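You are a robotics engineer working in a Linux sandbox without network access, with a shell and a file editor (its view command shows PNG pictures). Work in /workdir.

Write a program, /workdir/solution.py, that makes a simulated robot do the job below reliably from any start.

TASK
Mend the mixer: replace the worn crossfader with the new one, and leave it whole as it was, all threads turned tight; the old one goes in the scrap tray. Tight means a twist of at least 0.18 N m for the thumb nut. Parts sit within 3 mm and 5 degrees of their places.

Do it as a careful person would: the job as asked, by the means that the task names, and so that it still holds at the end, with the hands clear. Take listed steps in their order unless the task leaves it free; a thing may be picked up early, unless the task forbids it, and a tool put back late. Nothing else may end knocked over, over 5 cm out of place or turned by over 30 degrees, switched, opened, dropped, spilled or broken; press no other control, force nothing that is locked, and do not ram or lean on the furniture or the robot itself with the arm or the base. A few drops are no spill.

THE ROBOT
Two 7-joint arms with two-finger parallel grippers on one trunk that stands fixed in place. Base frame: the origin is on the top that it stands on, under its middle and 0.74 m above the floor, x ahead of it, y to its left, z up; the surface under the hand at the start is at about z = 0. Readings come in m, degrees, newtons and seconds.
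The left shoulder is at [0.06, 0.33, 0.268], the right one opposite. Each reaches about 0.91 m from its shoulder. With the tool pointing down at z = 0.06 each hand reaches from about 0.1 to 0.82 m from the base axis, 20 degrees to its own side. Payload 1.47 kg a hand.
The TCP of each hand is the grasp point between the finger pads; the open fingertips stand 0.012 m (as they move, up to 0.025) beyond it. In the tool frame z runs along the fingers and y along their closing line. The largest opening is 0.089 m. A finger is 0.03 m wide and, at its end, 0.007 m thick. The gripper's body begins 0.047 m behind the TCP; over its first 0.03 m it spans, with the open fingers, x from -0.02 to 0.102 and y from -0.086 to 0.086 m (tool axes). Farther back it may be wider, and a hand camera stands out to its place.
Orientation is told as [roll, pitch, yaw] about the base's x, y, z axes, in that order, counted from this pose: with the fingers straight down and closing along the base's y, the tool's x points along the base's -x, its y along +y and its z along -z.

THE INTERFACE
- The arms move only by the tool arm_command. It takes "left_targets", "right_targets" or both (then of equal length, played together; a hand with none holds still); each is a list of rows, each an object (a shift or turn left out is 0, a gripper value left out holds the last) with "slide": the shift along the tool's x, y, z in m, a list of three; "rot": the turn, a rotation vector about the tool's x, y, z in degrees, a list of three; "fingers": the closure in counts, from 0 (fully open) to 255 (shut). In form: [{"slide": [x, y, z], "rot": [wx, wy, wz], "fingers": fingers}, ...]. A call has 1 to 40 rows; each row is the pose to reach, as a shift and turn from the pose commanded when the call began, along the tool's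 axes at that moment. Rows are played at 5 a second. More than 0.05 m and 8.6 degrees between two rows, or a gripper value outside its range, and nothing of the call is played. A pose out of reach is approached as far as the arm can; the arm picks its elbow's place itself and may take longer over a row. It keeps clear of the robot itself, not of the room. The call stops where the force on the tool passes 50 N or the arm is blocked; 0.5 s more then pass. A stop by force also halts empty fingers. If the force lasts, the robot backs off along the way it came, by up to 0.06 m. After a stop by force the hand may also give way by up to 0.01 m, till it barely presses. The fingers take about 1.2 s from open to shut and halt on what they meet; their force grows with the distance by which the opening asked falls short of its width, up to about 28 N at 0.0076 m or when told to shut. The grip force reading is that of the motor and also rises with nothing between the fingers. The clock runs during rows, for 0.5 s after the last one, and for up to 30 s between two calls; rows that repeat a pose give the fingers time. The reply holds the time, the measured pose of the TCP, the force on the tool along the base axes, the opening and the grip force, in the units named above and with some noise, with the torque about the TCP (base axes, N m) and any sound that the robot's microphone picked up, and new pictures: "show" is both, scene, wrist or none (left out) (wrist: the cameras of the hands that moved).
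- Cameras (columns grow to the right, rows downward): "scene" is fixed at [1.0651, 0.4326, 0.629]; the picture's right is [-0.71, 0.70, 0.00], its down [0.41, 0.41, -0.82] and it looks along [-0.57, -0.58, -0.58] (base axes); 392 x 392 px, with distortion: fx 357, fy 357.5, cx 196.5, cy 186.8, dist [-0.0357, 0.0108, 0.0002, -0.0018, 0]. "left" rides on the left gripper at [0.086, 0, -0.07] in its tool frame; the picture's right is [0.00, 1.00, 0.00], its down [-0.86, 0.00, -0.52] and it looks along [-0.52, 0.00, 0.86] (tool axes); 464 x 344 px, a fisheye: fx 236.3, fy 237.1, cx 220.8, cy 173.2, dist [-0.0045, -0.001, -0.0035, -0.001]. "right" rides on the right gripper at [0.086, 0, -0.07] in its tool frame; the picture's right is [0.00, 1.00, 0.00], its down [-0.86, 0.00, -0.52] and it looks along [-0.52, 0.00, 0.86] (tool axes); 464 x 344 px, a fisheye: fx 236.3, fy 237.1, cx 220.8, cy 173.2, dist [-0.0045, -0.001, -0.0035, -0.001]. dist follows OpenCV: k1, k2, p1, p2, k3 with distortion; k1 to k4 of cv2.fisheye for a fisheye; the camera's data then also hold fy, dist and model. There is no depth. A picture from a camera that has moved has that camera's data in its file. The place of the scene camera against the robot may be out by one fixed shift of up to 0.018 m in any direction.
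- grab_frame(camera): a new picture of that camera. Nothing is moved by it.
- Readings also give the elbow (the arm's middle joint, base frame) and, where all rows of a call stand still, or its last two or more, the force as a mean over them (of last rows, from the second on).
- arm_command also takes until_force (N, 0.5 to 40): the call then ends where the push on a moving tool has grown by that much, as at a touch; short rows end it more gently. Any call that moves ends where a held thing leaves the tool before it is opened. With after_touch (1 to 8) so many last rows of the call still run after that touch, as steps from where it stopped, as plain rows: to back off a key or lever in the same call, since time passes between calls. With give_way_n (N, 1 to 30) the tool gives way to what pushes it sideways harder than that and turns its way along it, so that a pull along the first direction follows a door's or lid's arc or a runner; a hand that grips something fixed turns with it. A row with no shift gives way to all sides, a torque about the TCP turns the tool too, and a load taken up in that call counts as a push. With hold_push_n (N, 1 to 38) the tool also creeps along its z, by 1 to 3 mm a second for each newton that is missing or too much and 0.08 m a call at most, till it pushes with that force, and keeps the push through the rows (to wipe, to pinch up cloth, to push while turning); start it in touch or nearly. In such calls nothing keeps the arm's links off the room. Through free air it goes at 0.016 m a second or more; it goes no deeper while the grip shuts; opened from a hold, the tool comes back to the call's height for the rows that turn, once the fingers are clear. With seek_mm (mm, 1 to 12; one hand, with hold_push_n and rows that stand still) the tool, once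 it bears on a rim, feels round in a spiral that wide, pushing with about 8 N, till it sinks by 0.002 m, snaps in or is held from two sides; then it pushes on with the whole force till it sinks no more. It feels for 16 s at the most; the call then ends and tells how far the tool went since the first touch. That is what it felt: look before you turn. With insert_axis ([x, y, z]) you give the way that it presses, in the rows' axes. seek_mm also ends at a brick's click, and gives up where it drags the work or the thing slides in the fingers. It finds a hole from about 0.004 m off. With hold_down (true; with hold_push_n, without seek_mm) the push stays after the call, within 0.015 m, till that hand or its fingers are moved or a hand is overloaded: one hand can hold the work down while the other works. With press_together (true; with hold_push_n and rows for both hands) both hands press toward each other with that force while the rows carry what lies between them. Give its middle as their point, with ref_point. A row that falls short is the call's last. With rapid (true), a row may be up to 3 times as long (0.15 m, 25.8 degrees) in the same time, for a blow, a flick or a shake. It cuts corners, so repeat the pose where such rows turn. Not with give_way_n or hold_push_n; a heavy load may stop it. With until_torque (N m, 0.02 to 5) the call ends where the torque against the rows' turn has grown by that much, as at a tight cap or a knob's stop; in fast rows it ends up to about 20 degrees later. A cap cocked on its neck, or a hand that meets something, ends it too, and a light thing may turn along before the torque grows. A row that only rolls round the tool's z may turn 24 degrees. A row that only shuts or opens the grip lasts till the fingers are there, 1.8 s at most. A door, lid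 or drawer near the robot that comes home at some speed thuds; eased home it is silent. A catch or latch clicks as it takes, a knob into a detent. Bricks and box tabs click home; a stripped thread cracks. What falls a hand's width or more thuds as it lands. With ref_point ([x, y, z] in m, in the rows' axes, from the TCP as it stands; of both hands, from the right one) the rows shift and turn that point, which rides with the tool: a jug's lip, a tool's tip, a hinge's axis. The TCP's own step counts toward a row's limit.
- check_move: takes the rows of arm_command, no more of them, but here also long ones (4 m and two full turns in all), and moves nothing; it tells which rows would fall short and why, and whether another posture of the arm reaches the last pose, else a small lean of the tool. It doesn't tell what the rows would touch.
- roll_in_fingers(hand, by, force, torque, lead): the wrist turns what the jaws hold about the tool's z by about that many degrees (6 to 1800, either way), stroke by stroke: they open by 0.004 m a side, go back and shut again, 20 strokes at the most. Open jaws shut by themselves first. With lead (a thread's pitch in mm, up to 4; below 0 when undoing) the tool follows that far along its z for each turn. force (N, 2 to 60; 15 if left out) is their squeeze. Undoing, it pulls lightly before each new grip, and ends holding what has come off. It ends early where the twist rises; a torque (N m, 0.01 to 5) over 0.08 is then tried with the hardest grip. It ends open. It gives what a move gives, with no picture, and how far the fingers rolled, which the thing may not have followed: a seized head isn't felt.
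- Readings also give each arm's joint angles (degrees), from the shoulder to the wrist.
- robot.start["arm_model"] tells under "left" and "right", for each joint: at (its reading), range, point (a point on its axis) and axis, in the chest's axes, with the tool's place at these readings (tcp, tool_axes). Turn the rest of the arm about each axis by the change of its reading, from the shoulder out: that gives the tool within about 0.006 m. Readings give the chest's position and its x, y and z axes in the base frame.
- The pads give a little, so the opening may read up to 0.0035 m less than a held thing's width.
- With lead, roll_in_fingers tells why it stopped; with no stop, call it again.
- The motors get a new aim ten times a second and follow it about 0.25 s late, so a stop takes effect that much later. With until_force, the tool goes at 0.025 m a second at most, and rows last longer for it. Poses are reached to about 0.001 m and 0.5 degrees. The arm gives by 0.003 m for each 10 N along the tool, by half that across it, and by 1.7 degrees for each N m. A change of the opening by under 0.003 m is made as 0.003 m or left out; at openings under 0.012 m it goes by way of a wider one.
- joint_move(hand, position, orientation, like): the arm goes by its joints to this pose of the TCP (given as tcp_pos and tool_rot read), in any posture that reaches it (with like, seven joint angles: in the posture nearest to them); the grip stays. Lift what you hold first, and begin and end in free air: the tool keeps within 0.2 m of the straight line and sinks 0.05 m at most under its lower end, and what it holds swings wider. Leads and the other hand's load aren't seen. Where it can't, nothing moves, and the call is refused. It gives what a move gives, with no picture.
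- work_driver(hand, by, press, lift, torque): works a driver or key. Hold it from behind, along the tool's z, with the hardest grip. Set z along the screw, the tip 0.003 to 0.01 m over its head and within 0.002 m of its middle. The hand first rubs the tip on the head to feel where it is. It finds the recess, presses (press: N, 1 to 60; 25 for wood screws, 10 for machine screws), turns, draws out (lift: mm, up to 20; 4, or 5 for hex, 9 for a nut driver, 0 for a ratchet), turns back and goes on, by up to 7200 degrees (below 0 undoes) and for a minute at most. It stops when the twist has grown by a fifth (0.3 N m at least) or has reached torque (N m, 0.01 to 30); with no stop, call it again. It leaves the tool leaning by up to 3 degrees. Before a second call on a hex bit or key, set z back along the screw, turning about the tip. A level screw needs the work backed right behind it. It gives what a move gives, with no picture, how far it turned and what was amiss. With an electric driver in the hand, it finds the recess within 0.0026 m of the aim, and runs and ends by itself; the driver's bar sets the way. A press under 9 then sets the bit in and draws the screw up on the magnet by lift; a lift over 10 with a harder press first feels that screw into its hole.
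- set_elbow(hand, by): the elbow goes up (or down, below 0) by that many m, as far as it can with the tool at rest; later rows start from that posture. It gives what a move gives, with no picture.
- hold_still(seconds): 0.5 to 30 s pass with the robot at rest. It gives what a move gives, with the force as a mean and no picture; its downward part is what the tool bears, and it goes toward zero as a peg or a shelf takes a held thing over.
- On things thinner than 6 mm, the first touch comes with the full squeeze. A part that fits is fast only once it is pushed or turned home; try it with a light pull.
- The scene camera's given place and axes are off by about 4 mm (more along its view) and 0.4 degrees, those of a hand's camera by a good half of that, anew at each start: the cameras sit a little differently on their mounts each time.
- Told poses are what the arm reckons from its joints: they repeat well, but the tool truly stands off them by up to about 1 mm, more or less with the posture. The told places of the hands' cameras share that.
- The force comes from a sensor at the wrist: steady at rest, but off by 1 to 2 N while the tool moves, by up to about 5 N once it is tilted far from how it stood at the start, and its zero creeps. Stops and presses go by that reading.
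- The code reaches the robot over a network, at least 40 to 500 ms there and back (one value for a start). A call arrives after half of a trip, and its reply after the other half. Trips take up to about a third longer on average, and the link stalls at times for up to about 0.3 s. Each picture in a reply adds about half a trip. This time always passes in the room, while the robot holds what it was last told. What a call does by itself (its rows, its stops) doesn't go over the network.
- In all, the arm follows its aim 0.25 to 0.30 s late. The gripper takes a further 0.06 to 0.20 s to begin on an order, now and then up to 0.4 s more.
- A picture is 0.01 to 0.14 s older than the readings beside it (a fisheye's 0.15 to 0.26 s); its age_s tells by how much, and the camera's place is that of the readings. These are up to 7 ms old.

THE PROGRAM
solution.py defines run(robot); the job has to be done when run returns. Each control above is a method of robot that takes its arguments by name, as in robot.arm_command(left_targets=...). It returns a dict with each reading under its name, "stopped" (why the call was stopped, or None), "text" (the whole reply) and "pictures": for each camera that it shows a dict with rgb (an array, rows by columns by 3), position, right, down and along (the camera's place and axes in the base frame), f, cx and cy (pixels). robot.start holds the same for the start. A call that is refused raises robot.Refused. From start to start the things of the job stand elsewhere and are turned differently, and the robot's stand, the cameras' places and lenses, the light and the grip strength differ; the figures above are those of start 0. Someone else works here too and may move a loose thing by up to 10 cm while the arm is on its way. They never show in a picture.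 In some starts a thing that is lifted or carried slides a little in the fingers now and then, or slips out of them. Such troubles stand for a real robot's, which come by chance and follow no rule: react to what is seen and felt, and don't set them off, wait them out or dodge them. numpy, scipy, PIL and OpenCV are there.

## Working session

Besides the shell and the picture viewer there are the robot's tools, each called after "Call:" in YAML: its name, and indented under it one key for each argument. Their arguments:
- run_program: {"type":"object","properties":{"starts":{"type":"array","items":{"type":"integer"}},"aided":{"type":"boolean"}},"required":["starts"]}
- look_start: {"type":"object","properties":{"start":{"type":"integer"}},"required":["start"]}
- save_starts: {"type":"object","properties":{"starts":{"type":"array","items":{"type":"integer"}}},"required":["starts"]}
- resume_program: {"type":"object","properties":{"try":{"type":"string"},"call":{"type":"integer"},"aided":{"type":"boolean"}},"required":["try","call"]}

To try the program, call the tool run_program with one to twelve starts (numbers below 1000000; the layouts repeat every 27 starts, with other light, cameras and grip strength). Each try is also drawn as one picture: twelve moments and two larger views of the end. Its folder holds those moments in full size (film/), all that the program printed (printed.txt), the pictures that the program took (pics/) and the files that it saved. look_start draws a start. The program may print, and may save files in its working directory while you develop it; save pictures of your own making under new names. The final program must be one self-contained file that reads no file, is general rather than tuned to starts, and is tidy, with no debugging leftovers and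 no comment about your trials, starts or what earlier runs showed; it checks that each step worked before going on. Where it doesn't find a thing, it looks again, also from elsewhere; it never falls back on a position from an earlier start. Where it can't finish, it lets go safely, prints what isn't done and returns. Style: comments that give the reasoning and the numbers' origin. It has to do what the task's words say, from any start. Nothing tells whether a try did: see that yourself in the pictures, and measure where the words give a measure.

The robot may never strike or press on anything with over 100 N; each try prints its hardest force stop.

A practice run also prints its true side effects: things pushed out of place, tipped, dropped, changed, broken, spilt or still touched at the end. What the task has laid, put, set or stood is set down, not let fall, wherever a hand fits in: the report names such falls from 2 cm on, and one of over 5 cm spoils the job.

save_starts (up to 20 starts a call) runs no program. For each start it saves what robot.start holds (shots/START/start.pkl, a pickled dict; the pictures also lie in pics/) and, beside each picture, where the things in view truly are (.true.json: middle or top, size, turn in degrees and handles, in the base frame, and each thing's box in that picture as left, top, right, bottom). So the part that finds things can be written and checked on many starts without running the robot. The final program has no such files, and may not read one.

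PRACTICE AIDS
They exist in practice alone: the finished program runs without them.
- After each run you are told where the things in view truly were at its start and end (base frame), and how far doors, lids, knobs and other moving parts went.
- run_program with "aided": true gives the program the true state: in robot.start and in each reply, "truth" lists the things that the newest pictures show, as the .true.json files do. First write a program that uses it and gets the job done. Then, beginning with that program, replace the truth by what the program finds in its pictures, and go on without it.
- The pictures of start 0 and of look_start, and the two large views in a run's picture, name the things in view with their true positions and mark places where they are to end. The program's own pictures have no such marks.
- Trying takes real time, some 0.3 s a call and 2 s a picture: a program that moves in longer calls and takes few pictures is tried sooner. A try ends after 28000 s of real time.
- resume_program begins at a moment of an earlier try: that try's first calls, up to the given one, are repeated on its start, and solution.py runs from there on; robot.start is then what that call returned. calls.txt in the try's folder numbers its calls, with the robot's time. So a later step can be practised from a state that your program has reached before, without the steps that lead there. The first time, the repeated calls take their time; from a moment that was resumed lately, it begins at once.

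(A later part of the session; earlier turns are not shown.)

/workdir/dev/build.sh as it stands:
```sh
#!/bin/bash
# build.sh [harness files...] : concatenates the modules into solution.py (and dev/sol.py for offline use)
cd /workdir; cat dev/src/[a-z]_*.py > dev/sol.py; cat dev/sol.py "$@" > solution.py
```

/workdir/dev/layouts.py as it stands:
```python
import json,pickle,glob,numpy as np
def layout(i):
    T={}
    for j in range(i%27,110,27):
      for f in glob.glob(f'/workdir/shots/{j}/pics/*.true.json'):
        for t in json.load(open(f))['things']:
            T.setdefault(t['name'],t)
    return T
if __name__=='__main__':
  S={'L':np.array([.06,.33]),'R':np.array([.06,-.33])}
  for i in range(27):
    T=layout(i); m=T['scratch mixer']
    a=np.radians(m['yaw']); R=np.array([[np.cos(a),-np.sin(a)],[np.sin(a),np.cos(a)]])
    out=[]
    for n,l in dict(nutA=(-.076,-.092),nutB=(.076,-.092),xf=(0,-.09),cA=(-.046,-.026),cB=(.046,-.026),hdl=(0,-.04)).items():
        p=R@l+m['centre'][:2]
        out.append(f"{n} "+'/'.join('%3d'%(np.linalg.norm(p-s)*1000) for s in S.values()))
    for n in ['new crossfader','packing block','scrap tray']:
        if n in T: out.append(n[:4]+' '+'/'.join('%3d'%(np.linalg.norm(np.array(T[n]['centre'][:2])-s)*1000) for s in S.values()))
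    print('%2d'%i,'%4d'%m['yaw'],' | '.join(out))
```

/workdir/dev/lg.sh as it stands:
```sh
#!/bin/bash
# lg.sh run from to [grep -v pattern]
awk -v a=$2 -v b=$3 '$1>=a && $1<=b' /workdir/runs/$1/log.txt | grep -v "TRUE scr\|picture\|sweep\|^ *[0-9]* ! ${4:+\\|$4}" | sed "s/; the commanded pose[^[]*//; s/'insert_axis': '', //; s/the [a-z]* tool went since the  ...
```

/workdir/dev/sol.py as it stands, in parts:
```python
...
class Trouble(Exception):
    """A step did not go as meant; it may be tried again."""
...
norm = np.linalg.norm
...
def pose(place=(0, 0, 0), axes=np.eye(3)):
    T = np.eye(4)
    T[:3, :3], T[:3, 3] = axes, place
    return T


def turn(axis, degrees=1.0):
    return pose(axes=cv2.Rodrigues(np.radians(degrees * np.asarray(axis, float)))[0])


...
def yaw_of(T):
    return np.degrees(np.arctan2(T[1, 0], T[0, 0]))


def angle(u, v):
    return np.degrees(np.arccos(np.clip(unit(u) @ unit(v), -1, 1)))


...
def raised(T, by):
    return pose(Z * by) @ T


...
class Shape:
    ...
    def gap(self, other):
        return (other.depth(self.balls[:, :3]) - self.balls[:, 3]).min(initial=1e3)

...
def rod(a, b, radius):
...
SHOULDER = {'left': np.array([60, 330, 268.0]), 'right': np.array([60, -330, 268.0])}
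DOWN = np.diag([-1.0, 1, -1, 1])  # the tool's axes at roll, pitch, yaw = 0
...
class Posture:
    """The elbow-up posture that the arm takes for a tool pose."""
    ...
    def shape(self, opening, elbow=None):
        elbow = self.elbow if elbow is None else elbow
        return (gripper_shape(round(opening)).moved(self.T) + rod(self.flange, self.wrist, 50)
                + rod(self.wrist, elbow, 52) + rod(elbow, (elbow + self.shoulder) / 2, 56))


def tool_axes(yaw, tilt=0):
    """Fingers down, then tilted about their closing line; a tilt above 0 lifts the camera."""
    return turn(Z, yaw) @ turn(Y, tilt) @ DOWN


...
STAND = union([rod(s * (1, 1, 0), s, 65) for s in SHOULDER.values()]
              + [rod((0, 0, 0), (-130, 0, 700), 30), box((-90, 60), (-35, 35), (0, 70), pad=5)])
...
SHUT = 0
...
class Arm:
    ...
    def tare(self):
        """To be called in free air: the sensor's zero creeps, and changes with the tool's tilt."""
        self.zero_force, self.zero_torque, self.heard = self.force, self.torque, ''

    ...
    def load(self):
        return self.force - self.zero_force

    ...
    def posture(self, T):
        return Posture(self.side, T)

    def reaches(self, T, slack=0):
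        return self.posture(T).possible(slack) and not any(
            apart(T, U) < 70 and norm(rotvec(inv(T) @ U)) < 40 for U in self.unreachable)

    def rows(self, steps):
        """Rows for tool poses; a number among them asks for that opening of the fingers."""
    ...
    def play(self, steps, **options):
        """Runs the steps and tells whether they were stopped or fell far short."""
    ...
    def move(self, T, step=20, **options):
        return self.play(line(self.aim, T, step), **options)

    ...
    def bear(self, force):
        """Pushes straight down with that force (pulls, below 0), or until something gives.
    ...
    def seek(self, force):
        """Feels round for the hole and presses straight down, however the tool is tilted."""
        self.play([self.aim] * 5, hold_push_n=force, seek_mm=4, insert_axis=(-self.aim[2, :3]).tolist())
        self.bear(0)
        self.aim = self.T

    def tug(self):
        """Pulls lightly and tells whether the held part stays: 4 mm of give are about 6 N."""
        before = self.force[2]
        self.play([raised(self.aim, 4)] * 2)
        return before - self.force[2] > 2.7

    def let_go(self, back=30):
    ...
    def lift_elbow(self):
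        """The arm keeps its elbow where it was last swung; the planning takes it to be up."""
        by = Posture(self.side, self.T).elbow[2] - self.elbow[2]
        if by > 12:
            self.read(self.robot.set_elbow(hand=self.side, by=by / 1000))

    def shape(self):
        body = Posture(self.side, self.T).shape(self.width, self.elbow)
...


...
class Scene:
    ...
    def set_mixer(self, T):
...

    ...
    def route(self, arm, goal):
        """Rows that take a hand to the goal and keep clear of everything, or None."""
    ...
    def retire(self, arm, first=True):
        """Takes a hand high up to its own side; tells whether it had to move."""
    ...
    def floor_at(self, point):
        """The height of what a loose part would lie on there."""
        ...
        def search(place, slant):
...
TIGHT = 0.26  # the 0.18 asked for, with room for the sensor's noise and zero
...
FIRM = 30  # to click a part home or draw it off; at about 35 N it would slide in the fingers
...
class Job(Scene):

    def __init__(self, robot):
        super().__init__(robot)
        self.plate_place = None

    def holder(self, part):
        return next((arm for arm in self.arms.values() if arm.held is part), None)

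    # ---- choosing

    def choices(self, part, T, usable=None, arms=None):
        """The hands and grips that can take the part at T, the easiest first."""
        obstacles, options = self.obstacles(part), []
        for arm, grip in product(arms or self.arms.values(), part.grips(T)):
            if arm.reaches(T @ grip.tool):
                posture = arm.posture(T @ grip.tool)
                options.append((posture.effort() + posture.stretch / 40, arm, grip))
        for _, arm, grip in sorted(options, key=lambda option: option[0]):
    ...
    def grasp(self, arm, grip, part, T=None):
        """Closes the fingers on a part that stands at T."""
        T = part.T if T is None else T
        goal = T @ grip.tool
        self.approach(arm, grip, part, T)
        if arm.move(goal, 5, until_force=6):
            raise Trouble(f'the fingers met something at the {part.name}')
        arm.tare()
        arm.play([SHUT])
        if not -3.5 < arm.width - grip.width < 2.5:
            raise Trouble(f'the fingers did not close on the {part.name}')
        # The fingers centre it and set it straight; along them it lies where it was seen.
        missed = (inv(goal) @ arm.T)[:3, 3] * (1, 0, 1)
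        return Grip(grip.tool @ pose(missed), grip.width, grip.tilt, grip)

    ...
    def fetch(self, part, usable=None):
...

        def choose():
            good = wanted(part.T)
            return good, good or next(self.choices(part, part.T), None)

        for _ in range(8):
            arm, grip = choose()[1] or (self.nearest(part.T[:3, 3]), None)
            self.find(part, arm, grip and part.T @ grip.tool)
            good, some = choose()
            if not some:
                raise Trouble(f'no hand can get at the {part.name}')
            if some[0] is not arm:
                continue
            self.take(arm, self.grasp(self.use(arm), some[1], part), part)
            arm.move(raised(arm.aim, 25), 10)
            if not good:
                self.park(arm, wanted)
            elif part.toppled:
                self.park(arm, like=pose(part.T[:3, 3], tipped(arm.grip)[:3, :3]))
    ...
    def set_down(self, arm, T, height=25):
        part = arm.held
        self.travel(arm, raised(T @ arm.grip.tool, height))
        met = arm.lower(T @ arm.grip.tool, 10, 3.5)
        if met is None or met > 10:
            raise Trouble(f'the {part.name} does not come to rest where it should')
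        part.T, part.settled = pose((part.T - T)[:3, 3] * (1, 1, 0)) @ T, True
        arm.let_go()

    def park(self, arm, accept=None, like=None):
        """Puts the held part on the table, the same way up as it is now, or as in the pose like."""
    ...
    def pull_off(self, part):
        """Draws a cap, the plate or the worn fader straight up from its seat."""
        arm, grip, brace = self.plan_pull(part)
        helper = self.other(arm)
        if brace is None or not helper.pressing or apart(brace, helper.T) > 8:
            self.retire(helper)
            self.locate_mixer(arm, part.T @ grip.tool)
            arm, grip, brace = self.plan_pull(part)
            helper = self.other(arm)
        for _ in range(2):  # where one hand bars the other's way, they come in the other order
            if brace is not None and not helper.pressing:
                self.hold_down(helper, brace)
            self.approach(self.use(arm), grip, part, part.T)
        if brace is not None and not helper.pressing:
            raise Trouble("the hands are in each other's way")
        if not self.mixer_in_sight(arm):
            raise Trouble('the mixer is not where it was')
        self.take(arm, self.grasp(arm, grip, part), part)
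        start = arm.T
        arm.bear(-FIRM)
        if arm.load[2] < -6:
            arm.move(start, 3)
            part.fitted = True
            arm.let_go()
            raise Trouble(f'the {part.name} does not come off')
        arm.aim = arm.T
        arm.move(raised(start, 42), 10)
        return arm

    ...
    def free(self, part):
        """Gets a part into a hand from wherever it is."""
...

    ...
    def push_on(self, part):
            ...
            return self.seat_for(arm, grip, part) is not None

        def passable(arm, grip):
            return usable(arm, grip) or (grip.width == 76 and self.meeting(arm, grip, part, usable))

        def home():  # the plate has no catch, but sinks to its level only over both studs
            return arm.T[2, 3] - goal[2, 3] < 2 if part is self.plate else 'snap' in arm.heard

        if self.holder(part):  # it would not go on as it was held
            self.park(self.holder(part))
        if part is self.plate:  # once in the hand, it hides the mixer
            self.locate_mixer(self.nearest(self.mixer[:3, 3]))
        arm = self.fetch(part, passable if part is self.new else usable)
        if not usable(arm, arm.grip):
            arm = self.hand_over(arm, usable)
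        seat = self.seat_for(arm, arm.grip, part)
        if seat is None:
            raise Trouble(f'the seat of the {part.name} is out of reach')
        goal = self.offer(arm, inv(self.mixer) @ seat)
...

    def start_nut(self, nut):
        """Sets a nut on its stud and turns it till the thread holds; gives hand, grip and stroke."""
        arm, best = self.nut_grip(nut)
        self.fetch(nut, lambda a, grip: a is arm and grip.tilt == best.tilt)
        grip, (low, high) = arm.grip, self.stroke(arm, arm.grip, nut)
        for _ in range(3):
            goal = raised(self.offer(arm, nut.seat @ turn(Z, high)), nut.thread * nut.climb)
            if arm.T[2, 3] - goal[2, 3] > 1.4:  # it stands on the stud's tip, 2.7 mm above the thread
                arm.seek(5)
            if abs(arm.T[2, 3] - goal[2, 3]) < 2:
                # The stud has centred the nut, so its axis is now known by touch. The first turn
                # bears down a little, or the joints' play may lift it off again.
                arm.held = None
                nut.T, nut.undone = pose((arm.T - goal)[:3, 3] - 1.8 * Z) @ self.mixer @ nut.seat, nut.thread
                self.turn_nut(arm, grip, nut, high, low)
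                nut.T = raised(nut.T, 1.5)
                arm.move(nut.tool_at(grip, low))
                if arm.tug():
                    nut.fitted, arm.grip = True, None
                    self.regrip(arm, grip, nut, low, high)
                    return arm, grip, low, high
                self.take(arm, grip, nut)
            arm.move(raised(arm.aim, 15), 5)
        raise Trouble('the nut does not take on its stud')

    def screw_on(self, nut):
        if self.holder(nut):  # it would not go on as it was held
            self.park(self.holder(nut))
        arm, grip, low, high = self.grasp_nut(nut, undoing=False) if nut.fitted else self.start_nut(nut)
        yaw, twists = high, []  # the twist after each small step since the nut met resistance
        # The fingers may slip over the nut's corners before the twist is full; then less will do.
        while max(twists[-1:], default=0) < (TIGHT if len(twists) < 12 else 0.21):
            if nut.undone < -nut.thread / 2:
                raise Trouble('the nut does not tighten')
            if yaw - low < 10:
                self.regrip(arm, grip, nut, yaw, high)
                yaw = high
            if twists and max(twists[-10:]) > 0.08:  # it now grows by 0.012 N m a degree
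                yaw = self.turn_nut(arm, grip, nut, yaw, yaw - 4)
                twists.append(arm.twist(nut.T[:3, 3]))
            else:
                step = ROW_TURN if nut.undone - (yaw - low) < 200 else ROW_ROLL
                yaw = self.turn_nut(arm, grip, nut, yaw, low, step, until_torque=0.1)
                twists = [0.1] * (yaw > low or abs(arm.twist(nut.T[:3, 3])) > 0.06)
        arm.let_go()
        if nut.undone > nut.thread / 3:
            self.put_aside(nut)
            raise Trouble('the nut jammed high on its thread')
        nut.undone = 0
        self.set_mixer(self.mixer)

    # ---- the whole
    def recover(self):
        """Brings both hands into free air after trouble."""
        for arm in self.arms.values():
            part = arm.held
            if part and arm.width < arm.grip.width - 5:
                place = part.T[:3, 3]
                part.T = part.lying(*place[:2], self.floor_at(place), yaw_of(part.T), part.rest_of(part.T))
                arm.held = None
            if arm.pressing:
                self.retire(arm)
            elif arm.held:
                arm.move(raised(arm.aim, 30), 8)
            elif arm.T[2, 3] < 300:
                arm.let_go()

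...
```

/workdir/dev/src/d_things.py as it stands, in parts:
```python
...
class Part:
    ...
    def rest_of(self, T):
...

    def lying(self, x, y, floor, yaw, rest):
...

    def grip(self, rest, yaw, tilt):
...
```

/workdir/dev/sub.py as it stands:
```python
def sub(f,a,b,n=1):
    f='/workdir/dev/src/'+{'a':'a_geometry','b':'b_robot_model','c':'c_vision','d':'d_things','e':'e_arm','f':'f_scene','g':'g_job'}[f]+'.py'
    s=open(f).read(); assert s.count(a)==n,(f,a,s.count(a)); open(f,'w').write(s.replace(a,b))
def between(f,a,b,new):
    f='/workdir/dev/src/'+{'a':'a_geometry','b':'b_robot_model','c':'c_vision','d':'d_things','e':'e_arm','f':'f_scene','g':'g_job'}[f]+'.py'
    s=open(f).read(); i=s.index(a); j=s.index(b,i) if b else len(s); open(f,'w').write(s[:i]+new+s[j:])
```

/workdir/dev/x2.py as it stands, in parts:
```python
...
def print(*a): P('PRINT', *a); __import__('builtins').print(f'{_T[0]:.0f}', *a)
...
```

```bash
cd /workdir && cat > /tmp/e2.py <<'EOF'
import sys; sys.path.insert(0,'/workdir/dev')
from sub import *
sub('g','''        if arm.move(goal, 5, until_force=6):
            raise Trouble(f'the fingers met something at the {part.name}')
        arm.tare()
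        arm.play([SHUT])
        if not -3.5 < arm.width - grip.width < 2.5:
            raise Trouble(f'the fingers did not close on the {part.name}')
''','''        if not arm.move(goal, 5, until_force=6):
            arm.tare()
            arm.play([SHUT])
        if not -3.5 < arm.width - grip.width < 2.5:
            part.fitted, part.settled = False, True  # so that it is looked for
            raise Trouble(f'the fingers did not close on the {part.name}')
''')
sub('g','''            good, some = choose()
            if not some:
''','''            if self.over_seat(part):
                self.mark_fitted(part)
                raise Trouble(f'the {part.name} is on its seat, and may be fast there')
            good, some = choose()
            if not some:
''')
sub('g','''    # ---- choosing
''','''    def over_seat(self, part):
        return part.T[2, 2] > 0.9 and norm((part.T - self.mixer @ part.seat)[:2, 3]) < 6

    def mark_fitted(self, part):
        part.fitted, part.T = True, self.mixer @ part.seat

    # ---- choosing
''')
sub('g','''            part.fitted = True
            arm.let_go()
            raise Trouble(f'the {part.name} does not come off')''','''            arm.let_go()
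            self.mark_fitted(part)
            raise Trouble(f'the {part.name} does not come off')''')
sub('g','''        if self.holder(part):  # it would not go on as it was held
            self.park(self.holder(part))
        if part is self.plate:''','''        if part.fitted or self.holder(part):  # the last try went wrong: begin afresh
            self.park(self.free(part))
        if part is self.plate:''')
between('g','''        for _ in range(2):
            if not home():''','    def start_nut','''        for force in (FIRM, FIRM + 8):
            if not home():
                arm.seek(10 if part is self.plate else force)
            if not home() and part is not self.plate:  # the search may end before the catch takes
                arm.bear(force)
                arm.bear(0)
        if not (home() or arm.tug()):
            raise Trouble(f'the {part.name} does not go home')
        arm.let_go()
        self.mark_fitted(part)

''')
sub('g','''        nut.undone = 0
        self.set_mixer(self.mixer)
''','''        nut.undone = 0
        self.mark_fitted(nut)
''')
sub('g','''while max(twists[-1:], default=0) < (TIGHT''','''while max(twists, default=0) < (TIGHT''')
sub('g','''                place = part.T[:3, 3]
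                part.T = part.lying(*place[:2], self.floor_at(place), yaw_of(part.T), part.rest_of(part.T))
                arm.held = None
''','''                place, part.settled, arm.held = part.T[:3, 3], self.over_seat(part), None
                fallen = part.lying(*place[:2], self.floor_at(place), yaw_of(part.T), part.rest_of(part.T))
                part.T = self.mixer @ part.seat if part.settled else fallen
''')
EOF
python3 /tmp/e2.py; dev/build.sh; W=230 dev/lg.sh 016_start52 100 200 | head -60; W=230 dev/lg.sh 016_start52 470 500 | head -20
```

```text
 100 #48 l 3r (141.7 -94.1 148.1) (0 0 83) F(-0.2 -0.1 0.1) Tz 0.00 w22.0 j7 -28 
 100 > park left
 100 > set_down left (560.0 350.0 8.5) yaw -7.0
 108 #49 l 29r (559.5 350.8 52.4) (0 0 83) F(0.2 -0.1 -0.1) Tz 0.00 w22.0 j7 -97 
 111 #50 l 13r (560.1 350.5 28.6) (0 0 83) F(0.1 0.0 -0.2) Tz 0.01 w22.0 j7 -96 {'until_force': 3.5} row 9: TOUCH
 112 #51 l 1r (559.0 350.4 28.5) (0 0 83) F(0.0 0.1 0.2) Tz 0.01 w36.4 j7 -96 
 113 #52 l 3r (559.1 350.4 58.0) (0 0 83) F(-0.4 0.0 0.1) Tz 0.00 w36.4 j7 -97 
 113 > put_aside channel fader cap
 113 > pull_off channel fader cap
 119 #53 l 21r (338.2 499.4 379.3) (0 0 -180) F(-0.2 -0.2 -0.2) Tz 0.00 w36.4 j7 -30 
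 119 > locate_mixer right (211.4 -56.2 106.1) yaw 83.1 up (0.00 0.00 -1.00)
 121 #54 r 5r (263.7 -88.8 134.7) (-20 0 -159) F(-0.3 -0.1 -0.3) Tz -0.02 w0.0 j7 -12 
 126 #55 r 17r (341.8 -500.7 376.8) (-0 -0 180) F(-0.5 0.1 -0.4) Tz 0.00 w0.0 j7 -21 
 130 #56 r 17r (175.1 -110.2 189.8) (0 -0 -97) F(-0.4 0.3 -0.3) Tz 0.00 w0.0 j7 -40 
 131 #57 r set_elbow (175.2 -108.9 189.7) (0 0 -97) F(-0.3 0.2 -0.3) Tz 0.00 w0.0 j7 -31 {'by': (0.02054018538899794)} 
 131 view 14 right
 131 mixer (231.6 -105.7 0.0) yaw -97.4 share 0.79 n 184 
 131 > hold_down left (108.6 -34.0 96.3) yaw 28.6 up (0.00 0.77 -0.64)
 134 #59 l 1r (338.9 499.6 379.5) (0 0 180) F(0.1 -0.3 -0.3) Tz 0.01 w0.0 j7 -30 
 139 #60 r 17r (339.9 -500.0 380.3) (0 0 180) F(-0.7 0.3 -0.1) Tz 0.00 w0.0 j7 -13 
 140 #61 r set_elbow (340.1 -499.4 380.1) (0 0 -180) F(-0.5 0.2 -0.3) Tz 0.00 w0.0 j7 -21 {'by': (0.015983306062732367)} 
 149 #62 l 35r (140.4 -35.8 273.4) (65 7 -156) F(0.9 -0.2 1.1) Tz -0.11 w0.0 j7 137 
 151 #63 l 8r (131.8 -35.2 237.0) (61 5 -156) F(0.4 -0.1 0.4) Tz -0.06 w0.0 j7 173 
 152 #64 l set_elbow (131.8 -35.4 237.3) (61 5 -156) F(0.4 0.0 0.4) Tz -0.05 w0.0 j7 173 {'by': (0.07637561360155679)} 
 153 #65 l 35r (131.8 -35.3 237.3) (61 5 -156) F(0.4 0.0 0.3) Tz -0.06 w0.0 j7 173 {'until_force': 4} 
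 153 PRINT Trying again: the mixer is not under the helping hand
 153 > recover
 154 #66 l 4r (132.0 -35.8 261.7) (61 5 -156) F(0.9 -0.3 0.3) Tz -0.09 w0.0 j7 174 
 159 #67 l 18r (339.8 499.5 379.1) (0 -0 180) F(-0.2 -0.1 -0.1) Tz 0.00 w0.0 j7 42 
 161 #68 l set_elbow (340.9 499.5 379.0) (0 -0 180) F(0.3 0.1 0.0) Tz 0.00 w0.0 j7 -23 {'by': (0.22591103239861116)} 
 161 > put_aside channel fader cap
 161 > pull_off channel fader cap
 161 > locate_mixer right (211.7 -56.8 106.1) yaw 82.6 up (0.00 0.00 -1.00)
 166 #69 r 17r (175.8 -109.9 190.0) (0 0 -97) F(-0.7 0.2 -0.3) Tz 0.00 w0.0 j7 -41 
 167 #70 r set_elbow (175.9 -109.8 190.2) (0 0 -97) F(-0.7 0.3 -0.4) Tz 0.00 w0.0 j7 -31 {'by': (0.02200260581117533)} 
 167 view 15 right
 167 mixer (231.5 -105.6 0.0) yaw -97.4 share 0.82 n 192 
 167 > hold_down left (108.6 -33.8 96.3) yaw 28.6 up (0.00 0.77 -0.64)
 174 #72 r 17r (340.4 -500.4 379.7) (0 0 180) F(-0.8 0.0 -0.6) Tz 0.01 w0.0 j7 -14 
 175 #73 r set_elbow (340.7 -499.2 380.1) (0 0 -180) F(-1.0 0.3 -0.4) Tz 0.00 w0.0 j7 -22 {'by': (0.015472455862149332)} 
 185 #74 l 35r (136.7 -46.4 268.3) (66 6 -156) F(1.0 -0.7 0.7) Tz -0.12 w0.0 j7 161 
 185 #75 l 8r (137.0 -45.0 265.9) (66 6 -156) F(0.6 -0.5 0.9) Tz -0.07 w0.0 j7 161 
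 186 #76 l set_elbow (136.9 -45.1 266.0) (66 6 -156) F(0.7 -0.6 1.0) Tz -0.08 w0.0 j7 161 {'by': (0.06885121899232899)} 
 188 #77 l 40r (135.1 -44.4 256.2) (65 5 -156) F(0.8 -0.5 0.8) Tz -0.09 w0.0 j7 174 {'until_force': 4} 
 188 REFUSED arm_command row 1 steps farther than a row can; nothing moved
 188 PRINT Trying again: row 1 steps farther than a row can; nothing moved
 188 > recover
 190 #79 l 4r (134.9 -44.5 281.2) (65 5 -156) F(0.7 -0.6 1.1) Tz -0.07 w0.0 j7 174 
 194 #80 l 18r (337.9 499.6 380.4) (0 -0 180) F(0.4 -0.5 0.2) Tz 0.00 w0.0 j7 42 
 196 #81 l set_elbow (337.9 499.8 380.6) (-0 -0 -180) F(-0.1 -0.2 0.2) Tz 0.00 w0.0 j7 -23 {'by': (0.2231968888129569)} 
 196 > put_aside channel fader cap
 196 > pull_off channel fader cap
 196 > locate_mixer right (211.6 -56.6 106.1) yaw 82.6 up (0.00 0.00 -1.00)
 471 #186 r 15r (149.7 -17.8 106.7) (0 0 122) F(-3.6 -1.4 0.8) Tz 0.02 w24.8 j7 120 
 474 #187 r 13r (148.8 -17.7 107.3) (0 0 33) F(-6.4 0.1 1.1) Tz -0.02 w24.8 j7 -135 
 475 #188 r 2r (148.7 -17.7 107.3) (0 -0 33) F(-5.4 5.8 -9.3) Tz 0.00 w24.8 j7 -135 
 481 #189 r 15r (150.0 -17.9 107.6) (0 0 123) F(-3.4 -1.2 0.9) Tz 0.02 w24.8 j7 120 
 484 #190 r 13r (148.8 -17.8 107.8) (0 0 33) F(-6.4 2.0 0.5) Tz 0.02 w24.8 j7 -135 
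 485 #191 r 2r (151.2 -18.0 111.6) (-0 -0 33) F(-1.0 0.1 -0.4) Tz 0.00 w24.8 j7 -135 
 486 #192 r 4r (151.1 -17.5 122.0) (-0 -0 33) F(-0.8 0.4 -0.4) Tz 0.00 w24.8 j7 -135 {'until_force': 6} 
 487 #193 r 2r (151.1 -17.2 140.6) (-0 -0 33) F(-0.9 0.2 -0.4) Tz 0.00 w24.8 j7 -135 
 487 > park right
 487 > set_down right (40.0 180.0 7.5) yaw 17.6
 490 #194 r 14r (60.2 145.4 140.5) (0 -0 20) F(-0.9 0.3 -0.1) Tz 0.00 w24.8 j7 -110 
 491 #195 r 5r (60.6 145.1 140.5) (0 -0 20) F(-0.7 0.3 -0.1) Tz 0.00 w24.8 j7 -110 
 492 #196 r 32r (60.5 145.2 140.5) (0 -0 20) F(-0.8 0.3 -0.3) Tz 0.00 w24.8 j7 -110 {'until_force': 3.5} 
 492 PRINT Trying again: the thumb nut does not come to rest where it should
 492 > recover
 493 #197 r 4r (60.5 145.2 140.5) (0 -0 20) F(-0.9 0.3 -0.4) Tz 0.00 w24.8 j7 -110 
 493 > put_aside thumb nut
 493 > park right
 493 > set_down right (40.0 180.0 7.5) yaw 20.1
 494 #198 r 7r (60.5 145.2 140.5) (0 -0 20) F(-0.8 0.4 -0.2) Tz 0.00 w24.8 j7 -110 
```

```bash
cd /workdir && cat dev/x2.py | head -5; cat > dev/x3.py <<'EOF'


def _run(robot):
    job = Job(robot); r = robot._r
    for arm in job.arms.values():
        arm.move(raised(arm.aim, max(380 - arm.aim[2, 3], 0)), 40); arm.lift_elbow()
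    for arm in job.arms.values(): job.retire(arm)
    rng = np.random.default_rng(1); out = []; t0 = _time.time()
    while len(out) < 500 and _time.time() - t0 < 420:
        arm = job.arms['left' if len(out) % 2 else 'right']; s = np.sign(SHOULDER[arm.side][1])
        tilt = rng.choice([0, 0, 16, 32, 50, 65]); d = rng.uniform(0, 360)
        T = pose((rng.uniform(40, 420), s * rng.uniform(-300, 600), rng.choice([28, 100, 140]))) @ turn(Z, d) @ turn(Y, tilt) @ turn(Z, rng.uniform(0, 360)) @ DOWN
        if not arm.reaches(T) or arm.posture(T).shape(30).gap(STAND) < 12: continue
        path = job.route(arm, T)
        if path is None: continue
        n = len(path); path = path[::int(np.ceil(n / 12))] + path[-1:]
        t1 = _time.time()
        try: o = r.check_move(**{arm.side + '_targets': arm.rows(path)})
        except r.Refused as e: o = {'text': 'REFUSED ' + str(e)}
        o = {k: v for k, v in o.items() if k not in ('pictures', 'truth')}
        if len(out) < 6: print(o, _time.time() - t1)
        out.append((arm.side, T, len(path), o)); _pk.dump(out, open('checks.pkl', 'wb'))
EOF
dev/build.sh dev/harness.py dev/x3.py
```

```text
for _n in ('put_aside','scrap','push_on','screw_on','pull_off','unscrew','hold_down','fetch','park','hand_over','offer','start_nut','grasp_nut','recover','find','locate_tray','set_down','finish'): _trace(Job, _n)
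_trace(Job, 'grasp', lambda s, a, r: P('      grasped', _show(r)))
_trace(Job, 'recognise', lambda s, a, r: (P('      recognise', a[0].name, len(a[2]), 'starts', f'{r[0]:.2f}', _p(r[1])), _truth([a[0].name])), enter=False)
_trace(Job, 'check_hold', lambda s, a, r: P('      hold', _show(a[0].grip)))
_run = run
```

Call:
run_program:
  starts: [52]
  aided: true

```text
start 52: the program ran to its end; ended at 434 s after 198 calls; force stops 0; side effects: none; picture: runs/017_start52/film.png
truly, at the start (base frame, m): scratch mixer middle [0.231, -0.105, 0.045], turned -97.0 degrees; fader plate middle [0.169, -0.098, 0.085], turned -97.0 degrees; new crossfader middle [0.123, 0.211, 0.009], turned 34.0 degrees; thumb nut middle [0.149, -0.018, 0.082], turned -97.0 degrees; thumb nut middle [0.13, -0.169, 0.082], turned -97.0 degrees; channel fader cap middle [0.211, -0.056, 0.086], turned -97.0 degrees; channel fader cap middle [0.199, -0.148, 0.086], turned -97.0 degrees; crossfader cap middle [0.141, -0.094, 0.086], turned -97.0 degrees; worn crossfader middle [0.141, -0.094, 0.063], turned -97.0 degrees; scrap top [0.25, 0.11, 0.004], turned -90.0 degrees; leaflet middle [0.515, -0.169, 0.133], turned -91.0 degrees; scrap tray middle [0.25, 0.11, 0.015], turned -90.0 degrees; packing block middle [0.1, 0.09, 0.007], turned -90.0 degrees
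truly, at the end (base frame, m): scratch mixer middle [0.231, -0.105, 0.045], turned -97.0 degrees; fader plate middle [0.169, -0.097, 0.085], turned -97.0 degrees; new crossfader middle [0.123, 0.211, 0.009], turned 34.0 degrees; thumb nut middle [0.371, 0.131, 0.008], turned 125.0 degrees; thumb nut middle [0.13, -0.169, 0.082], turned -97.0 degrees; channel fader cap middle [0.371, 0.072, 0.009], turned -97.0 degrees; channel fader cap middle [0.561, 0.38, 0.009], turned -97.0 degrees; crossfader cap middle [0.62, 0.119, 0.009], turned -52.0 degrees; worn crossfader middle [0.141, -0.094, 0.063], turned -97.0 degrees; scrap top [0.25, 0.11, 0.004], turned -90.0 degrees
Trying again: the left hand did not get where it was sent
Trying again: the left hand did not get where it was sent
Trying again: the left hand did not get where it was sent
Trying again: the left hand did not get where it was sent
Trying again: the left hand did not get where it was sent
Stopped: the left hand did not get where it was sent. Not done: take off a thumb nut; take off the plate; put the worn crossfader in the tray; fit the new crossfader; put the plate back; tighten a thumb nut; tighten a thumb nut; put a channel fader cap back; put a channel fader cap back; put a crossfader cap back
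```

```bash
cd /workdir && cat runs/017_start52/log.txt | head -40 | cut -c1-200; dev/build.sh dev/harness.py dev/x2.py dev/x3.py
```

```text
   0 > survey
   0       view 0 scene
   0       view 1 right
   0       view 2 left
   0 > overview 430 380
   0       view 3 left
   0       view 4 right
   0       view 5 scene
   0 > find_things [view0, view1, view2, view3, view4]
   0       sweep table 3.42 (520 -170 0) -92;
   0       sweep plain 2.21 (234 -104 0) -95;
   0       sweep red 4.05 (252 108 0) 90;
   0       sweep brown 2.46 (102 90 0) 90;
   0       sweep blue 2.49 (126 222 0) 45;
   0 > calibrate right
   0       view 6 right
   0       view 7 right
   0       view 8 right
   0       sweep plain 1.45 (230 -108 0) -97; 0.29 (118 -92 0) -99;
   0       mixer (231.6 -106.2 0.0) yaw -97.1 share 0.79 n 537 (3.0 -2.2 -2.7)(0.01 0.09 0.01)
   0 > calibrate left
   0       view 9 left
   0       view 10 left
   0       view 11 left
   0       sweep plain 1.54 (232 -106 0) -97; 0.22 (208 -218 0) -103;
   0       mixer (231.4 -105.3 0.0) yaw -97.0 share 0.82 n 558 (-1.0 -0.4 -0.8)(0.02 -0.02 0.01)
   0       mixer (231.5 -105.8 0.0) yaw -97.3 share 0.80 n 540 (-0.9 -0.5 -1.0)(0.03 -0.11 0.28)
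   0 > locate_mixer left (142.2 -94.4 106.3) yaw -97.3 up (0.00 0.00 -1.00)
   0       view 12 left
   0       mixer (232.1 -105.1 0.0) yaw -97.1 share 0.82 n 188 
   0       view 13 left
   0       mixer (231.4 -104.9 0.0) yaw -97.1 share 0.81 n 114 
   0 > locate_mixer right (211.3 -56.0 106.1) yaw 82.9 up (0.00 0.00 -1.00)
   0       view 14 right
   0       mixer (231.9 -106.4 0.0) yaw -97.2 share 0.81 n 180 
   0 > locate_mixer right (211.8 -57.5 106.1) yaw 82.8 up (0.00 0.00 -1.00)
   0       view 15 right
   0       mixer (231.7 -106.5 0.0) yaw -97.2 share 0.86 n 190 
   0       view 16 right
   0       mixer (231.7 -106.5 0.0) yaw -97.2 share 0.82 n 122 
```

Call:
run_program:
  starts: [52]
  aided: true

```text
start 52: the program ran to its end; ended at 59 s after 505 calls; force stops 0; side effects: none; picture: runs/018_start52/film.png
truly, at the start (base frame, m): scratch mixer middle [0.231, -0.105, 0.045], turned -97.0 degrees; fader plate middle [0.169, -0.098, 0.085], turned -97.0 degrees; new crossfader middle [0.123, 0.211, 0.009], turned 34.0 degrees; thumb nut middle [0.149, -0.018, 0.082], turned -97.0 degrees; thumb nut middle [0.13, -0.169, 0.082], turned -97.0 degrees; channel fader cap middle [0.211, -0.056, 0.086], turned -97.0 degrees; channel fader cap middle [0.199, -0.148, 0.086], turned -97.0 degrees; crossfader cap middle [0.141, -0.094, 0.086], turned -97.0 degrees; worn crossfader middle [0.141, -0.094, 0.063], turned -97.0 degrees; scrap top [0.25, 0.11, 0.004], turned -90.0 degrees; leaflet middle [0.515, -0.169, 0.133], turned -91.0 degrees; scrap tray middle [0.25, 0.11, 0.015], turned -90.0 degrees; packing block middle [0.1, 0.09, 0.007], turned -90.0 degrees
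truly, at the end (base frame, m): scratch mixer middle [0.231, -0.105, 0.045], turned -97.0 degrees; fader plate middle [0.169, -0.098, 0.085], turned -97.0 degrees; new crossfader middle [0.123, 0.211, 0.009], turned 34.0 degrees; thumb nut middle [0.149, -0.018, 0.082], turned -97.0 degrees; thumb nut middle [0.13, -0.169, 0.082], turned -97.0 degrees; channel fader cap middle [0.211, -0.056, 0.086], turned -97.0 degrees; channel fader cap middle [0.199, -0.148, 0.086], turned -97.0 degrees; crossfader cap middle [0.141, -0.094, 0.086], turned -97.0 degrees; worn crossfader middle [0.141, -0.094, 0.063], turned -97.0 degrees; scrap top [0.25, 0.11, 0.004], turned -90.0 degrees
14 {'stopped': None, 'text': 'every row is in reach', 'every row is in reach': ''} 0.15429091453552246
14 {'stopped': None, 'text': 'every row is in reach', 'every row is in reach': ''} 0.23277831077575684
14 {'stopped': None, 'text': 'every row is in reach', 'every row is in reach': ''} 0.11159563064575195
14 {'stopped': None, 'text': 'every row is in reach', 'every row is in reach': ''} 0.1242818832397461
14 {'stopped': None, 'text': 'every row is in reach', 'every row is in reach': ''} 0.10291743278503418
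14 {'stopped': None, 'text': 'every row is in reach', 'every row is in reach': ''} 0.1270763874053955
```

```bash
cd /workdir && cat > v/c1.py <<'EOF'
import sys; sys.path.insert(0,'dev')
from off import *
C=pickle.load(open('runs/018_start52/checks.pkl','rb'))
bad=[c for c in C if 'every row' not in c[3]['text']]
print(len(C),len(bad))
for side,T,n,o in bad[:45]:
    p=Posture(side,T); other=SHOULDER['left' if side=='right' else 'right']
    print(side[0],T[:3,3].round(),'tilt %.0f'%angle(T[:3,2],-Z),'str %.0f spin %.0f bend %.0f gap %.0f'%(p.stretch,p.spin,p.bend,p.shape(30).gap(STAND)),'fl',p.flange.round(),n,o['text'][:230].replace('\n','|'))
EOF
python3 v/c1.py; grep -v "view\|sweep\|mixer (" runs/017_start52/log.txt | tail -30 | cut -c1-200
```

```text
500 23
r [191. 295. 140.] tilt 0 str 575 spin -99 bend 64 gap 22 fl [191. 295. 387.] 10 right hand would fall short: row 9, 10 (row 9: the arm would meet the other arm; short by 0.035 m and 0.0 degrees; no clear posture reaches the last pose from here; it does with the tool turned by [5.0, 14.0, 0.0] degrees about th
l [ 181. -181.  140.] tilt 0 str 464 spin -5 bend 52 gap 28 fl [ 181. -181.  387.] 13 left hand would fall short: row 12, 13 (row 12: the arm would meet the other arm; short by 0.041 m and 0.0 degrees; another posture of the arm reaches the last pose)
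r [ 92. 105. 100.] tilt 50 str 562 spin -78 bend 103 gap 28 fl [190. 267. 259.] 13 right hand would fall short: row 10, 11, 12, 13 (row 10: the arm would meet the other arm; short by 0.046 m and 0.0 degrees; another posture of the arm reaches the last pose)
l [  95. -149.  140.] tilt 0 str 421 spin 34 bend 49 gap 28 fl [  95. -149.  387.] 13 left hand would fall short: row 10, 11, 12, 13 (row 10: the arm would meet the other arm; short by 0.01 m and 0.0 degrees; no clear posture reaches the last pose from here; it does with the tool turned by [-12.0, -9.0, 0.0] degree
r [193. 220. 140.] tilt 0 str 504 spin -98 bend 56 gap 28 fl [193. 220. 387.] 10 right hand would fall short: row 9, 10 (row 9: the arm would meet the other arm; short by 0.047 m and 0.0 degrees; another posture of the arm reaches the last pose)
r [ 42. 121. 140.] tilt 16 str 451 spin -56 bend 66 gap 28 fl [ 84. 175. 377.] 13 right hand would fall short: row 10, 11, 12, 13 (row 10: the arm would meet the other arm; short by 0.023 m and 0.0 degrees; no clear posture reaches the last pose from here; it does with the tool turned by [13.0, 6.0, -4.0] degre
r [172.  25. 100.] tilt 50 str 425 spin -90 bend 80 gap 28 fl [ 28. 148. 259.] 12 right hand would fall short: row 11, 12 (row 11: the arm would meet the other arm; short by 0.08 m and 0.0 degrees; another posture of the arm reaches the last pose)
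r [383. 161. 140.] tilt 65 str 560 spin -50 bend 88 gap 27 fl [191. 276. 244.] 13 right hand would fall short: row 12, 13 (row 12: the arm would meet the other arm; short by 0.01 m and 0.0 degrees; no clear posture reaches the last pose from here; it does with the tool turned by [8.0, 12.0, 2.0] degrees about t
l [122. -30. 100.] tilt 50 str 508 spin -126 bend 98 gap 28 fl [ 148. -217.  259.] 13 left hand would fall short: row 12, 13 (row 12: the arm would meet the other arm; short by 0.051 m and 0.0 degrees; no clear posture reaches the last pose from here; it does with the tool turned by [29.0, 7.0, 4.0] degrees about t
r [ 88. 116. 100.] tilt 0 str 380 spin -8 bend 41 gap 28 fl [ 88. 116. 347.] 13 right hand would fall short: row 11, 12, 13 (row 11: the arm would meet the other arm; short by 0.068 m and 0.0 degrees; another posture of the arm reaches the last pose)
l [ 168. -184.  140.] tilt 0 str 465 spin -107 bend 52 gap 28 fl [ 168. -184.  387.] 11 left hand would fall short: row 10, 11 (row 10: the arm would meet the other arm; short by 0.02 m and 0.0 degrees; another posture of the arm reaches the last pose)
r [ 66. 124. 100.] tilt 0 str 386 spin 123 bend 42 gap 23 fl [ 66. 124. 347.] 13 right hand would fall short: row 11, 12, 13 (row 11: the arm would meet the other arm; short by 0.115 m and 0.0 degrees; another posture of the arm reaches the last pose)
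r [151. 159.  28.] tilt 32 str 434 spin 53 bend 46 gap 28 fl [ 20. 164. 237.] 12 right hand would fall short: row 10, 11, 12 (row 10: the arm would meet the other arm; short by 0.084 m and 0.0 degrees; another posture of the arm reaches the last pose)
l [ 196. -236.  100.] tilt 16 str 476 spin 39 bend 40 gap 25 fl [ 133. -210.  337.] 10 left hand would fall short: row 10 (row 10: the arm would meet the other arm; short by 0.039 m and 2.0 degrees; no clear posture reaches the last pose from here; it does with the tool turned by [-14.0, 3.0, -4.0] degrees about the
r [108. 185. 100.] tilt 16 str 420 spin 112 bend 38 gap 26 fl [ 46. 157. 337.] 12 right hand would fall short: row 12 (row 12: the arm would meet the other arm; short by 0.018 m and 5.0 degrees; no clear posture reaches the last pose from here; it does with the tool turned by [14.0, -2.0, 4.0] degrees about the
r [ 85. 138. 140.] tilt 0 str 411 spin -139 bend 49 gap 28 fl [ 85. 138. 387.] 13 right hand would fall short: row 12, 13 (row 12: the arm would meet the robot's body; short by 0.079 m and 0.0 degrees; another posture of the arm reaches the last pose)
r [348. 119. 100.] tilt 65 str 471 spin 64 bend 74 gap 28 fl [134. 186. 204.] 12 right hand would fall short: row 11, 12 (row 11: the arm would meet the other arm; short by 0.077 m and 0.0 degrees; another posture of the arm reaches the last pose)
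r [196. 192. 140.] tilt 50 str 382 spin -54 bend 28 gap 25 fl [ 59.  62. 299.] 13 right hand would fall short: row 11, 12, 13 (row 11: the arm would meet the other arm; short by 0.069 m and 0.0 degrees; no clear posture reaches the last pose from here; it does with the tool turned by [4.0, 21.0, 21.0] degrees a
l [  98. -193.  100.] tilt 65 str 332 spin -132 bend 38 gap 28 fl [ 78.  30. 204.] 12 left hand would fall short: row 5, 6, 7, 8, 9, 10, 11, 12 (row 5: the arm would meet the other arm; short by 0.038 m and 52.0 degrees; another posture of the arm reaches the last pose)
r [114. 187. 100.] tilt 65 str 419 spin 49 bend 66 gap 28 fl [300.  62. 204.] 10 right hand would fall short: row 8, 9, 10 (row 8: the arm would meet the other arm; short by 0.056 m and 0.0 degrees; another posture of the arm reaches the last pose)
r [145. 187. 140.] tilt 50 str 368 spin 105 bend 24 gap 14 fl [ 33.  34. 299.] 12 right hand would fall short: row 10, 11, 12 (row 10: the arm would meet the other arm; short by 0.011 m and 3.0 degrees; another posture of the arm reaches the last pose)
l [ 116. -158.  100.] tilt 32 str 490 spin -60 bend 70 gap 13 fl [ 242. -193.  309.] 10 left hand would fall short: row 8, 9, 10 (row 8: the arm would meet the other arm; short by 0.039 m and 0.0 degrees; another posture of the arm reaches the last pose)
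r [158. 149. 100.] tilt 32 str 522 spin 52 bend 79 gap 28 fl [271. 214. 309.] 10 right hand would fall short: row 9, 10 (row 9: the arm would meet the other arm; short by 0.119 m and 0.0 degrees; another posture of the arm reaches the last pose)
   0 > survey
   0 > calibrate right
   0 > calibrate left
   0 > locate_mixer left (142.2 -94.4 106.3) yaw -97.3 up (0.00 0.00 -1.00)
   0 > locate_mixer right (211.3 -56.0 106.1) yaw 82.9 up (0.00 0.00 -1.00)
   0 > locate_mixer right (211.8 -57.5 106.1) yaw 82.8 up (0.00 0.00 -1.00)
   0 > locate_mixer left (200.2 -148.9 106.1) yaw -97.2 up (0.00 0.00 -1.00)
   0 > locate_mixer right (149.8 -18.4 103.2) yaw -57.2 up (0.00 0.00 -1.00)
   0 > locate_mixer left (130.5 -169.8 103.2) yaw 142.8 up (0.00 0.00 -1.00)
   0 > locate_mixer left (130.6 -169.3 103.2) yaw -177.2 up (0.00 0.00 -1.00)
   0 > locate_mixer left (130.0 -169.1 103.2) yaw -127.4 up (0.00 0.00 -1.00)
   0 ! locate_mixer Trouble the left hand did not get where it was sent
   0 > locate_mixer left (130.0 -169.1 103.2) yaw -127.4 up (0.00 0.00 -1.00)
   0 ! locate_mixer Trouble the left hand did not get where it was sent
   0 > locate_mixer left (130.0 -169.1 103.2) yaw -127.4 up (0.00 0.00 -1.00)
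```

```bash
cd /workdir && cat > v/c2.py <<'EOF'
import sys,re; sys.path.insert(0,'dev')
from off import *
C=pickle.load(open('runs/018_start52/checks.pkl','rb'))
rows=[]
for side,T,n,o in C:
    os_='left' if side=='right' else 'right'; S=SHOULDER[os_]
    rest=Posture(os_,pose((340,np.sign(S[1])*500,380))@tool_axes(180))
    me=Posture(side,T).shape(88)
    m=re.search(r'row ([\d, ]+) \(row (\d+).*?short by ([\d.]+) m',o['text'])
    col=me.gap(rod(S*(1,1,0),S,65)); up=me.gap(rod(S,rest.elbow,56)); fore=me.gap(rod(rest.elbow,rest.wrist,52)); pole=me.gap(rod((0,0,0),(-130,0,700),30))
    rows.append((min(col,up,fore),col,up,fore,pole,side,T[:3,3].round(),m and (m[1],n,m[3])))
print(rest.elbow,rest.wrist)
rows.sort(key=lambda r:r[0])
for i,r in enumerate(rows):
    if i<60 or r[-1]: print('%.0f col %.0f up %.0f fore %.0f pole %.0f'%r[:5],*r[5:])
EOF
python3 v/c2.py; python3 -c "
import pickle;s=pickle.load(open('/workdir/shots/0/start.pkl','rb'));print(s['arm_model']['left'])"
```

```text
[ -18.11368384 -282.57383481  551.32719822] [ 275.03614884 -460.5576618   627.        ]
2 col 2 up 36 fore 166 pole 109 left [ 196. -236.  100.] ('10', 10, '0.039')
6 col 6 up 54 fore 154 pole 56 right [108. 185. 100.] ('12', 12, '0.018')
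13 col 13 up 53 fore 235 pole 125 left [ 116. -158.  100.] ('8, 9, 10', 10, '0.039')
22 col 22 up 31 fore 121 pole 123 right [191. 295. 140.] ('9, 10', 10, '0.035')
23 col 23 up 68 fore 236 pole 41 right [151. 159.  28.] ('10, 11, 12', 12, '0.084')
25 col 25 up 52 fore 242 pole 48 right [196. 192. 140.] ('11, 12, 13', 13, '0.069')
27 col 27 up 38 fore 216 pole 119 right [383. 161. 140.] ('12, 13', 13, '0.01')
28 col 28 up 37 fore 198 pole 47 left [122. -30. 100.] ('12, 13', 13, '0.051')
29 col 29 up 39 fore 201 pole 89 right [ 92. 105. 100.] ('10, 11, 12, 13', 13, '0.046')
31 col 35 up 31 fore 146 pole 117 left [ 237. -153.  140.] None
34 col 34 up 81 fore 237 pole 149 right [158. 149. 100.] ('9, 10', 10, '0.119')
35 col 35 up 53 fore 156 pole 124 left [ 168. -184.  140.] ('10, 11', 11, '0.02')
40 col 40 up 106 fore 302 pole 35 left [  98. -193.  100.] ('5, 6, 7, 8, 9, 10, 11, 12', 12, '0.038')
40 col 43 up 40 fore 126 pole 69 right [ 42. 121. 140.] ('10, 11, 12, 13', 13, '0.023')
41 col 41 up 104 fore 257 pole 151 right [253. 247.  28.] None
44 col 44 up 114 fore 256 pole 155 right [235. 200.  28.] None
45 col 45 up 79 fore 182 pole 66 right [ 88. 116. 100.] ('11, 12, 13', 13, '0.068')
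46 col 46 up 63 fore 138 pole 79 left [  95. -149.  140.] ('10, 11, 12, 13', 13, '0.01')
47 col 47 up 63 fore 160 pole 112 left [ 145. -155.  140.] None
47 col 47 up 68 fore 249 pole 104 right [348. 119. 100.] ('11, 12', 12, '0.077')
50 col 50 up 107 fore 338 pole 171 right [114. 187. 100.] ('8, 9, 10', 10, '0.056')
51 col 51 up 60 fore 128 pole 123 left [ 254. -280.  140.] None
56 col 56 up 72 fore 164 pole 132 left [ 181. -181.  140.] ('12, 13', 13, '0.041')
56 col 56 up 72 fore 192 pole 150 right [208. 155. 140.] None
59 col 59 up 87 fore 170 pole 23 right [ 66. 124. 100.] ('11, 12, 13', 13, '0.115')
59 col 59 up 103 fore 235 pole 167 left [ 165. -225.  100.] None
59 col 59 up 68 fore 150 pole 134 right [193. 220. 140.] ('9, 10', 10, '0.047')
62 col 62 up 70 fore 176 pole 137 left [ 281. -264.  100.] None
63 col 63 up 75 fore 188 pole 139 right [212. 146. 100.] None
63 col 63 up 96 fore 210 pole 150 right [221. 185. 100.] None
66 col 66 up 85 fore 187 pole 164 right [235. 154. 140.] None
66 col 66 up 134 fore 320 pole 190 left [ 156. -193.  140.] None
67 col 67 up 106 fore 263 pole 137 right [168. 132.  28.] None
67 col 67 up 115 fore 246 pole 14 right [145. 187. 140.] ('10, 11, 12', 12, '0.011')
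68 col 68 up 105 fore 260 pole 149 right [242. 224.  28.] None
68 col 68 up 118 fore 323 pole 201 left [ 222. -259.  100.] None
68 col 68 up 86 fore 236 pole 155 right [228. 171. 140.] None
70 col 70 up 77 fore 208 pole 29 right [172.  25. 100.] ('11, 12', 12, '0.08')
71 col 71 up 101 fore 212 pole 167 left [ 278. -239.  100.] None
71 col 94 up 71 fore 156 pole 43 right [ 87.  11. 140.] None
75 col 77 up 75 fore 140 pole 64 right [ 85. 138. 140.] ('12, 13', 13, '0.079')
75 col 75 up 106 fore 183 pole 26 right [ 71. 105. 100.] None
75 col 75 up 115 fore 264 pole 156 left [ 261. -237.   28.] None
80 col 80 up 133 fore 327 pole 140 right [211. 211. 100.] None
80 col 80 up 109 fore 315 pole 75 left [  91. -116.  100.] None
81 col 81 up 100 fore 259 pole 91 right [177.  83.  28.] None
81 col 81 up 99 fore 236 pole 171 left [ 266. -192.  140.] None
81 col 81 up 144 fore 287 pole 168 left [ 268. -184.   28.] None
88 col 98 up 88 fore 183 pole 83 right [161.  19. 140.] None
89 col 89 up 104 fore 189 pole 118 right [152. 112. 140.] None
90 col 90 up 102 fore 197 pole 158 right [259. 237. 140.] None
91 col 91 up 100 fore 257 pole 149 right [324. 263.  28.] None
92 col 92 up 114 fore 187 pole 164 left [ 250. -155.  140.] None
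94 col 94 up 99 fore 227 pole 136 right [273.  75. 100.] None
94 col 94 up 102 fore 230 pole 157 left [ 326. -167.  100.] None
97 col 97 up 114 fore 273 pole 190 left [ 273. -265.  140.] None
97 col 97 up 114 fore 199 pole 160 right [269. 260. 100.] None
99 col 99 up 117 fore 182 pole 163 right [248. 275. 140.] None
100 col 100 up 127 fore 249 pole 149 right [219. 110. 100.] None
100 col 100 up 109 fore 197 pole 157 left [ 263. -258.  100.] None
{'at': [38.01, -20.53, -15.3, 121.51, -5.44, 78.45, -155.27], 'range': [[-175.0, 175.0], [-116.0, 118.0], [-175.0, 175.0], [-3.0, 181.0], [-175.0, 175.0], [-95.0, 178.0], [-175.0, 175.0]], 'point': [[0.06, 0.33, 0.0], [0.06, 0.33, 0.0], [-0.021, 0.3933, 0.2744], [0.0249, 0.375, 0.2922], [0.3468, 0.2348, 0.2989], [0.3468, 0.2348, 0.2989], [0.4158, 0.203, 0.2019]], 'axis': [[0.0, 0.0, -1.0], [0.6159, 0.7879, 0.0], [0.2763, -0.216, -0.9365], [0.3993, 0.9121, -0.0926], [-0.8897, 0.4099, 0.201], [0.4185, 0.9082, 0.0002], [0.0006, -0.0006, 1.0]], 'slides': [False, False, False, False, False, False, False], 'tcp': [0.4157, 0.2031, 0.0521], 'tool_axes': [[-1.0, 0.0003, 0.0006], [0.0003, 1.0, 0.0006], [-0.0006, 0.0006, -1.0]]}
```

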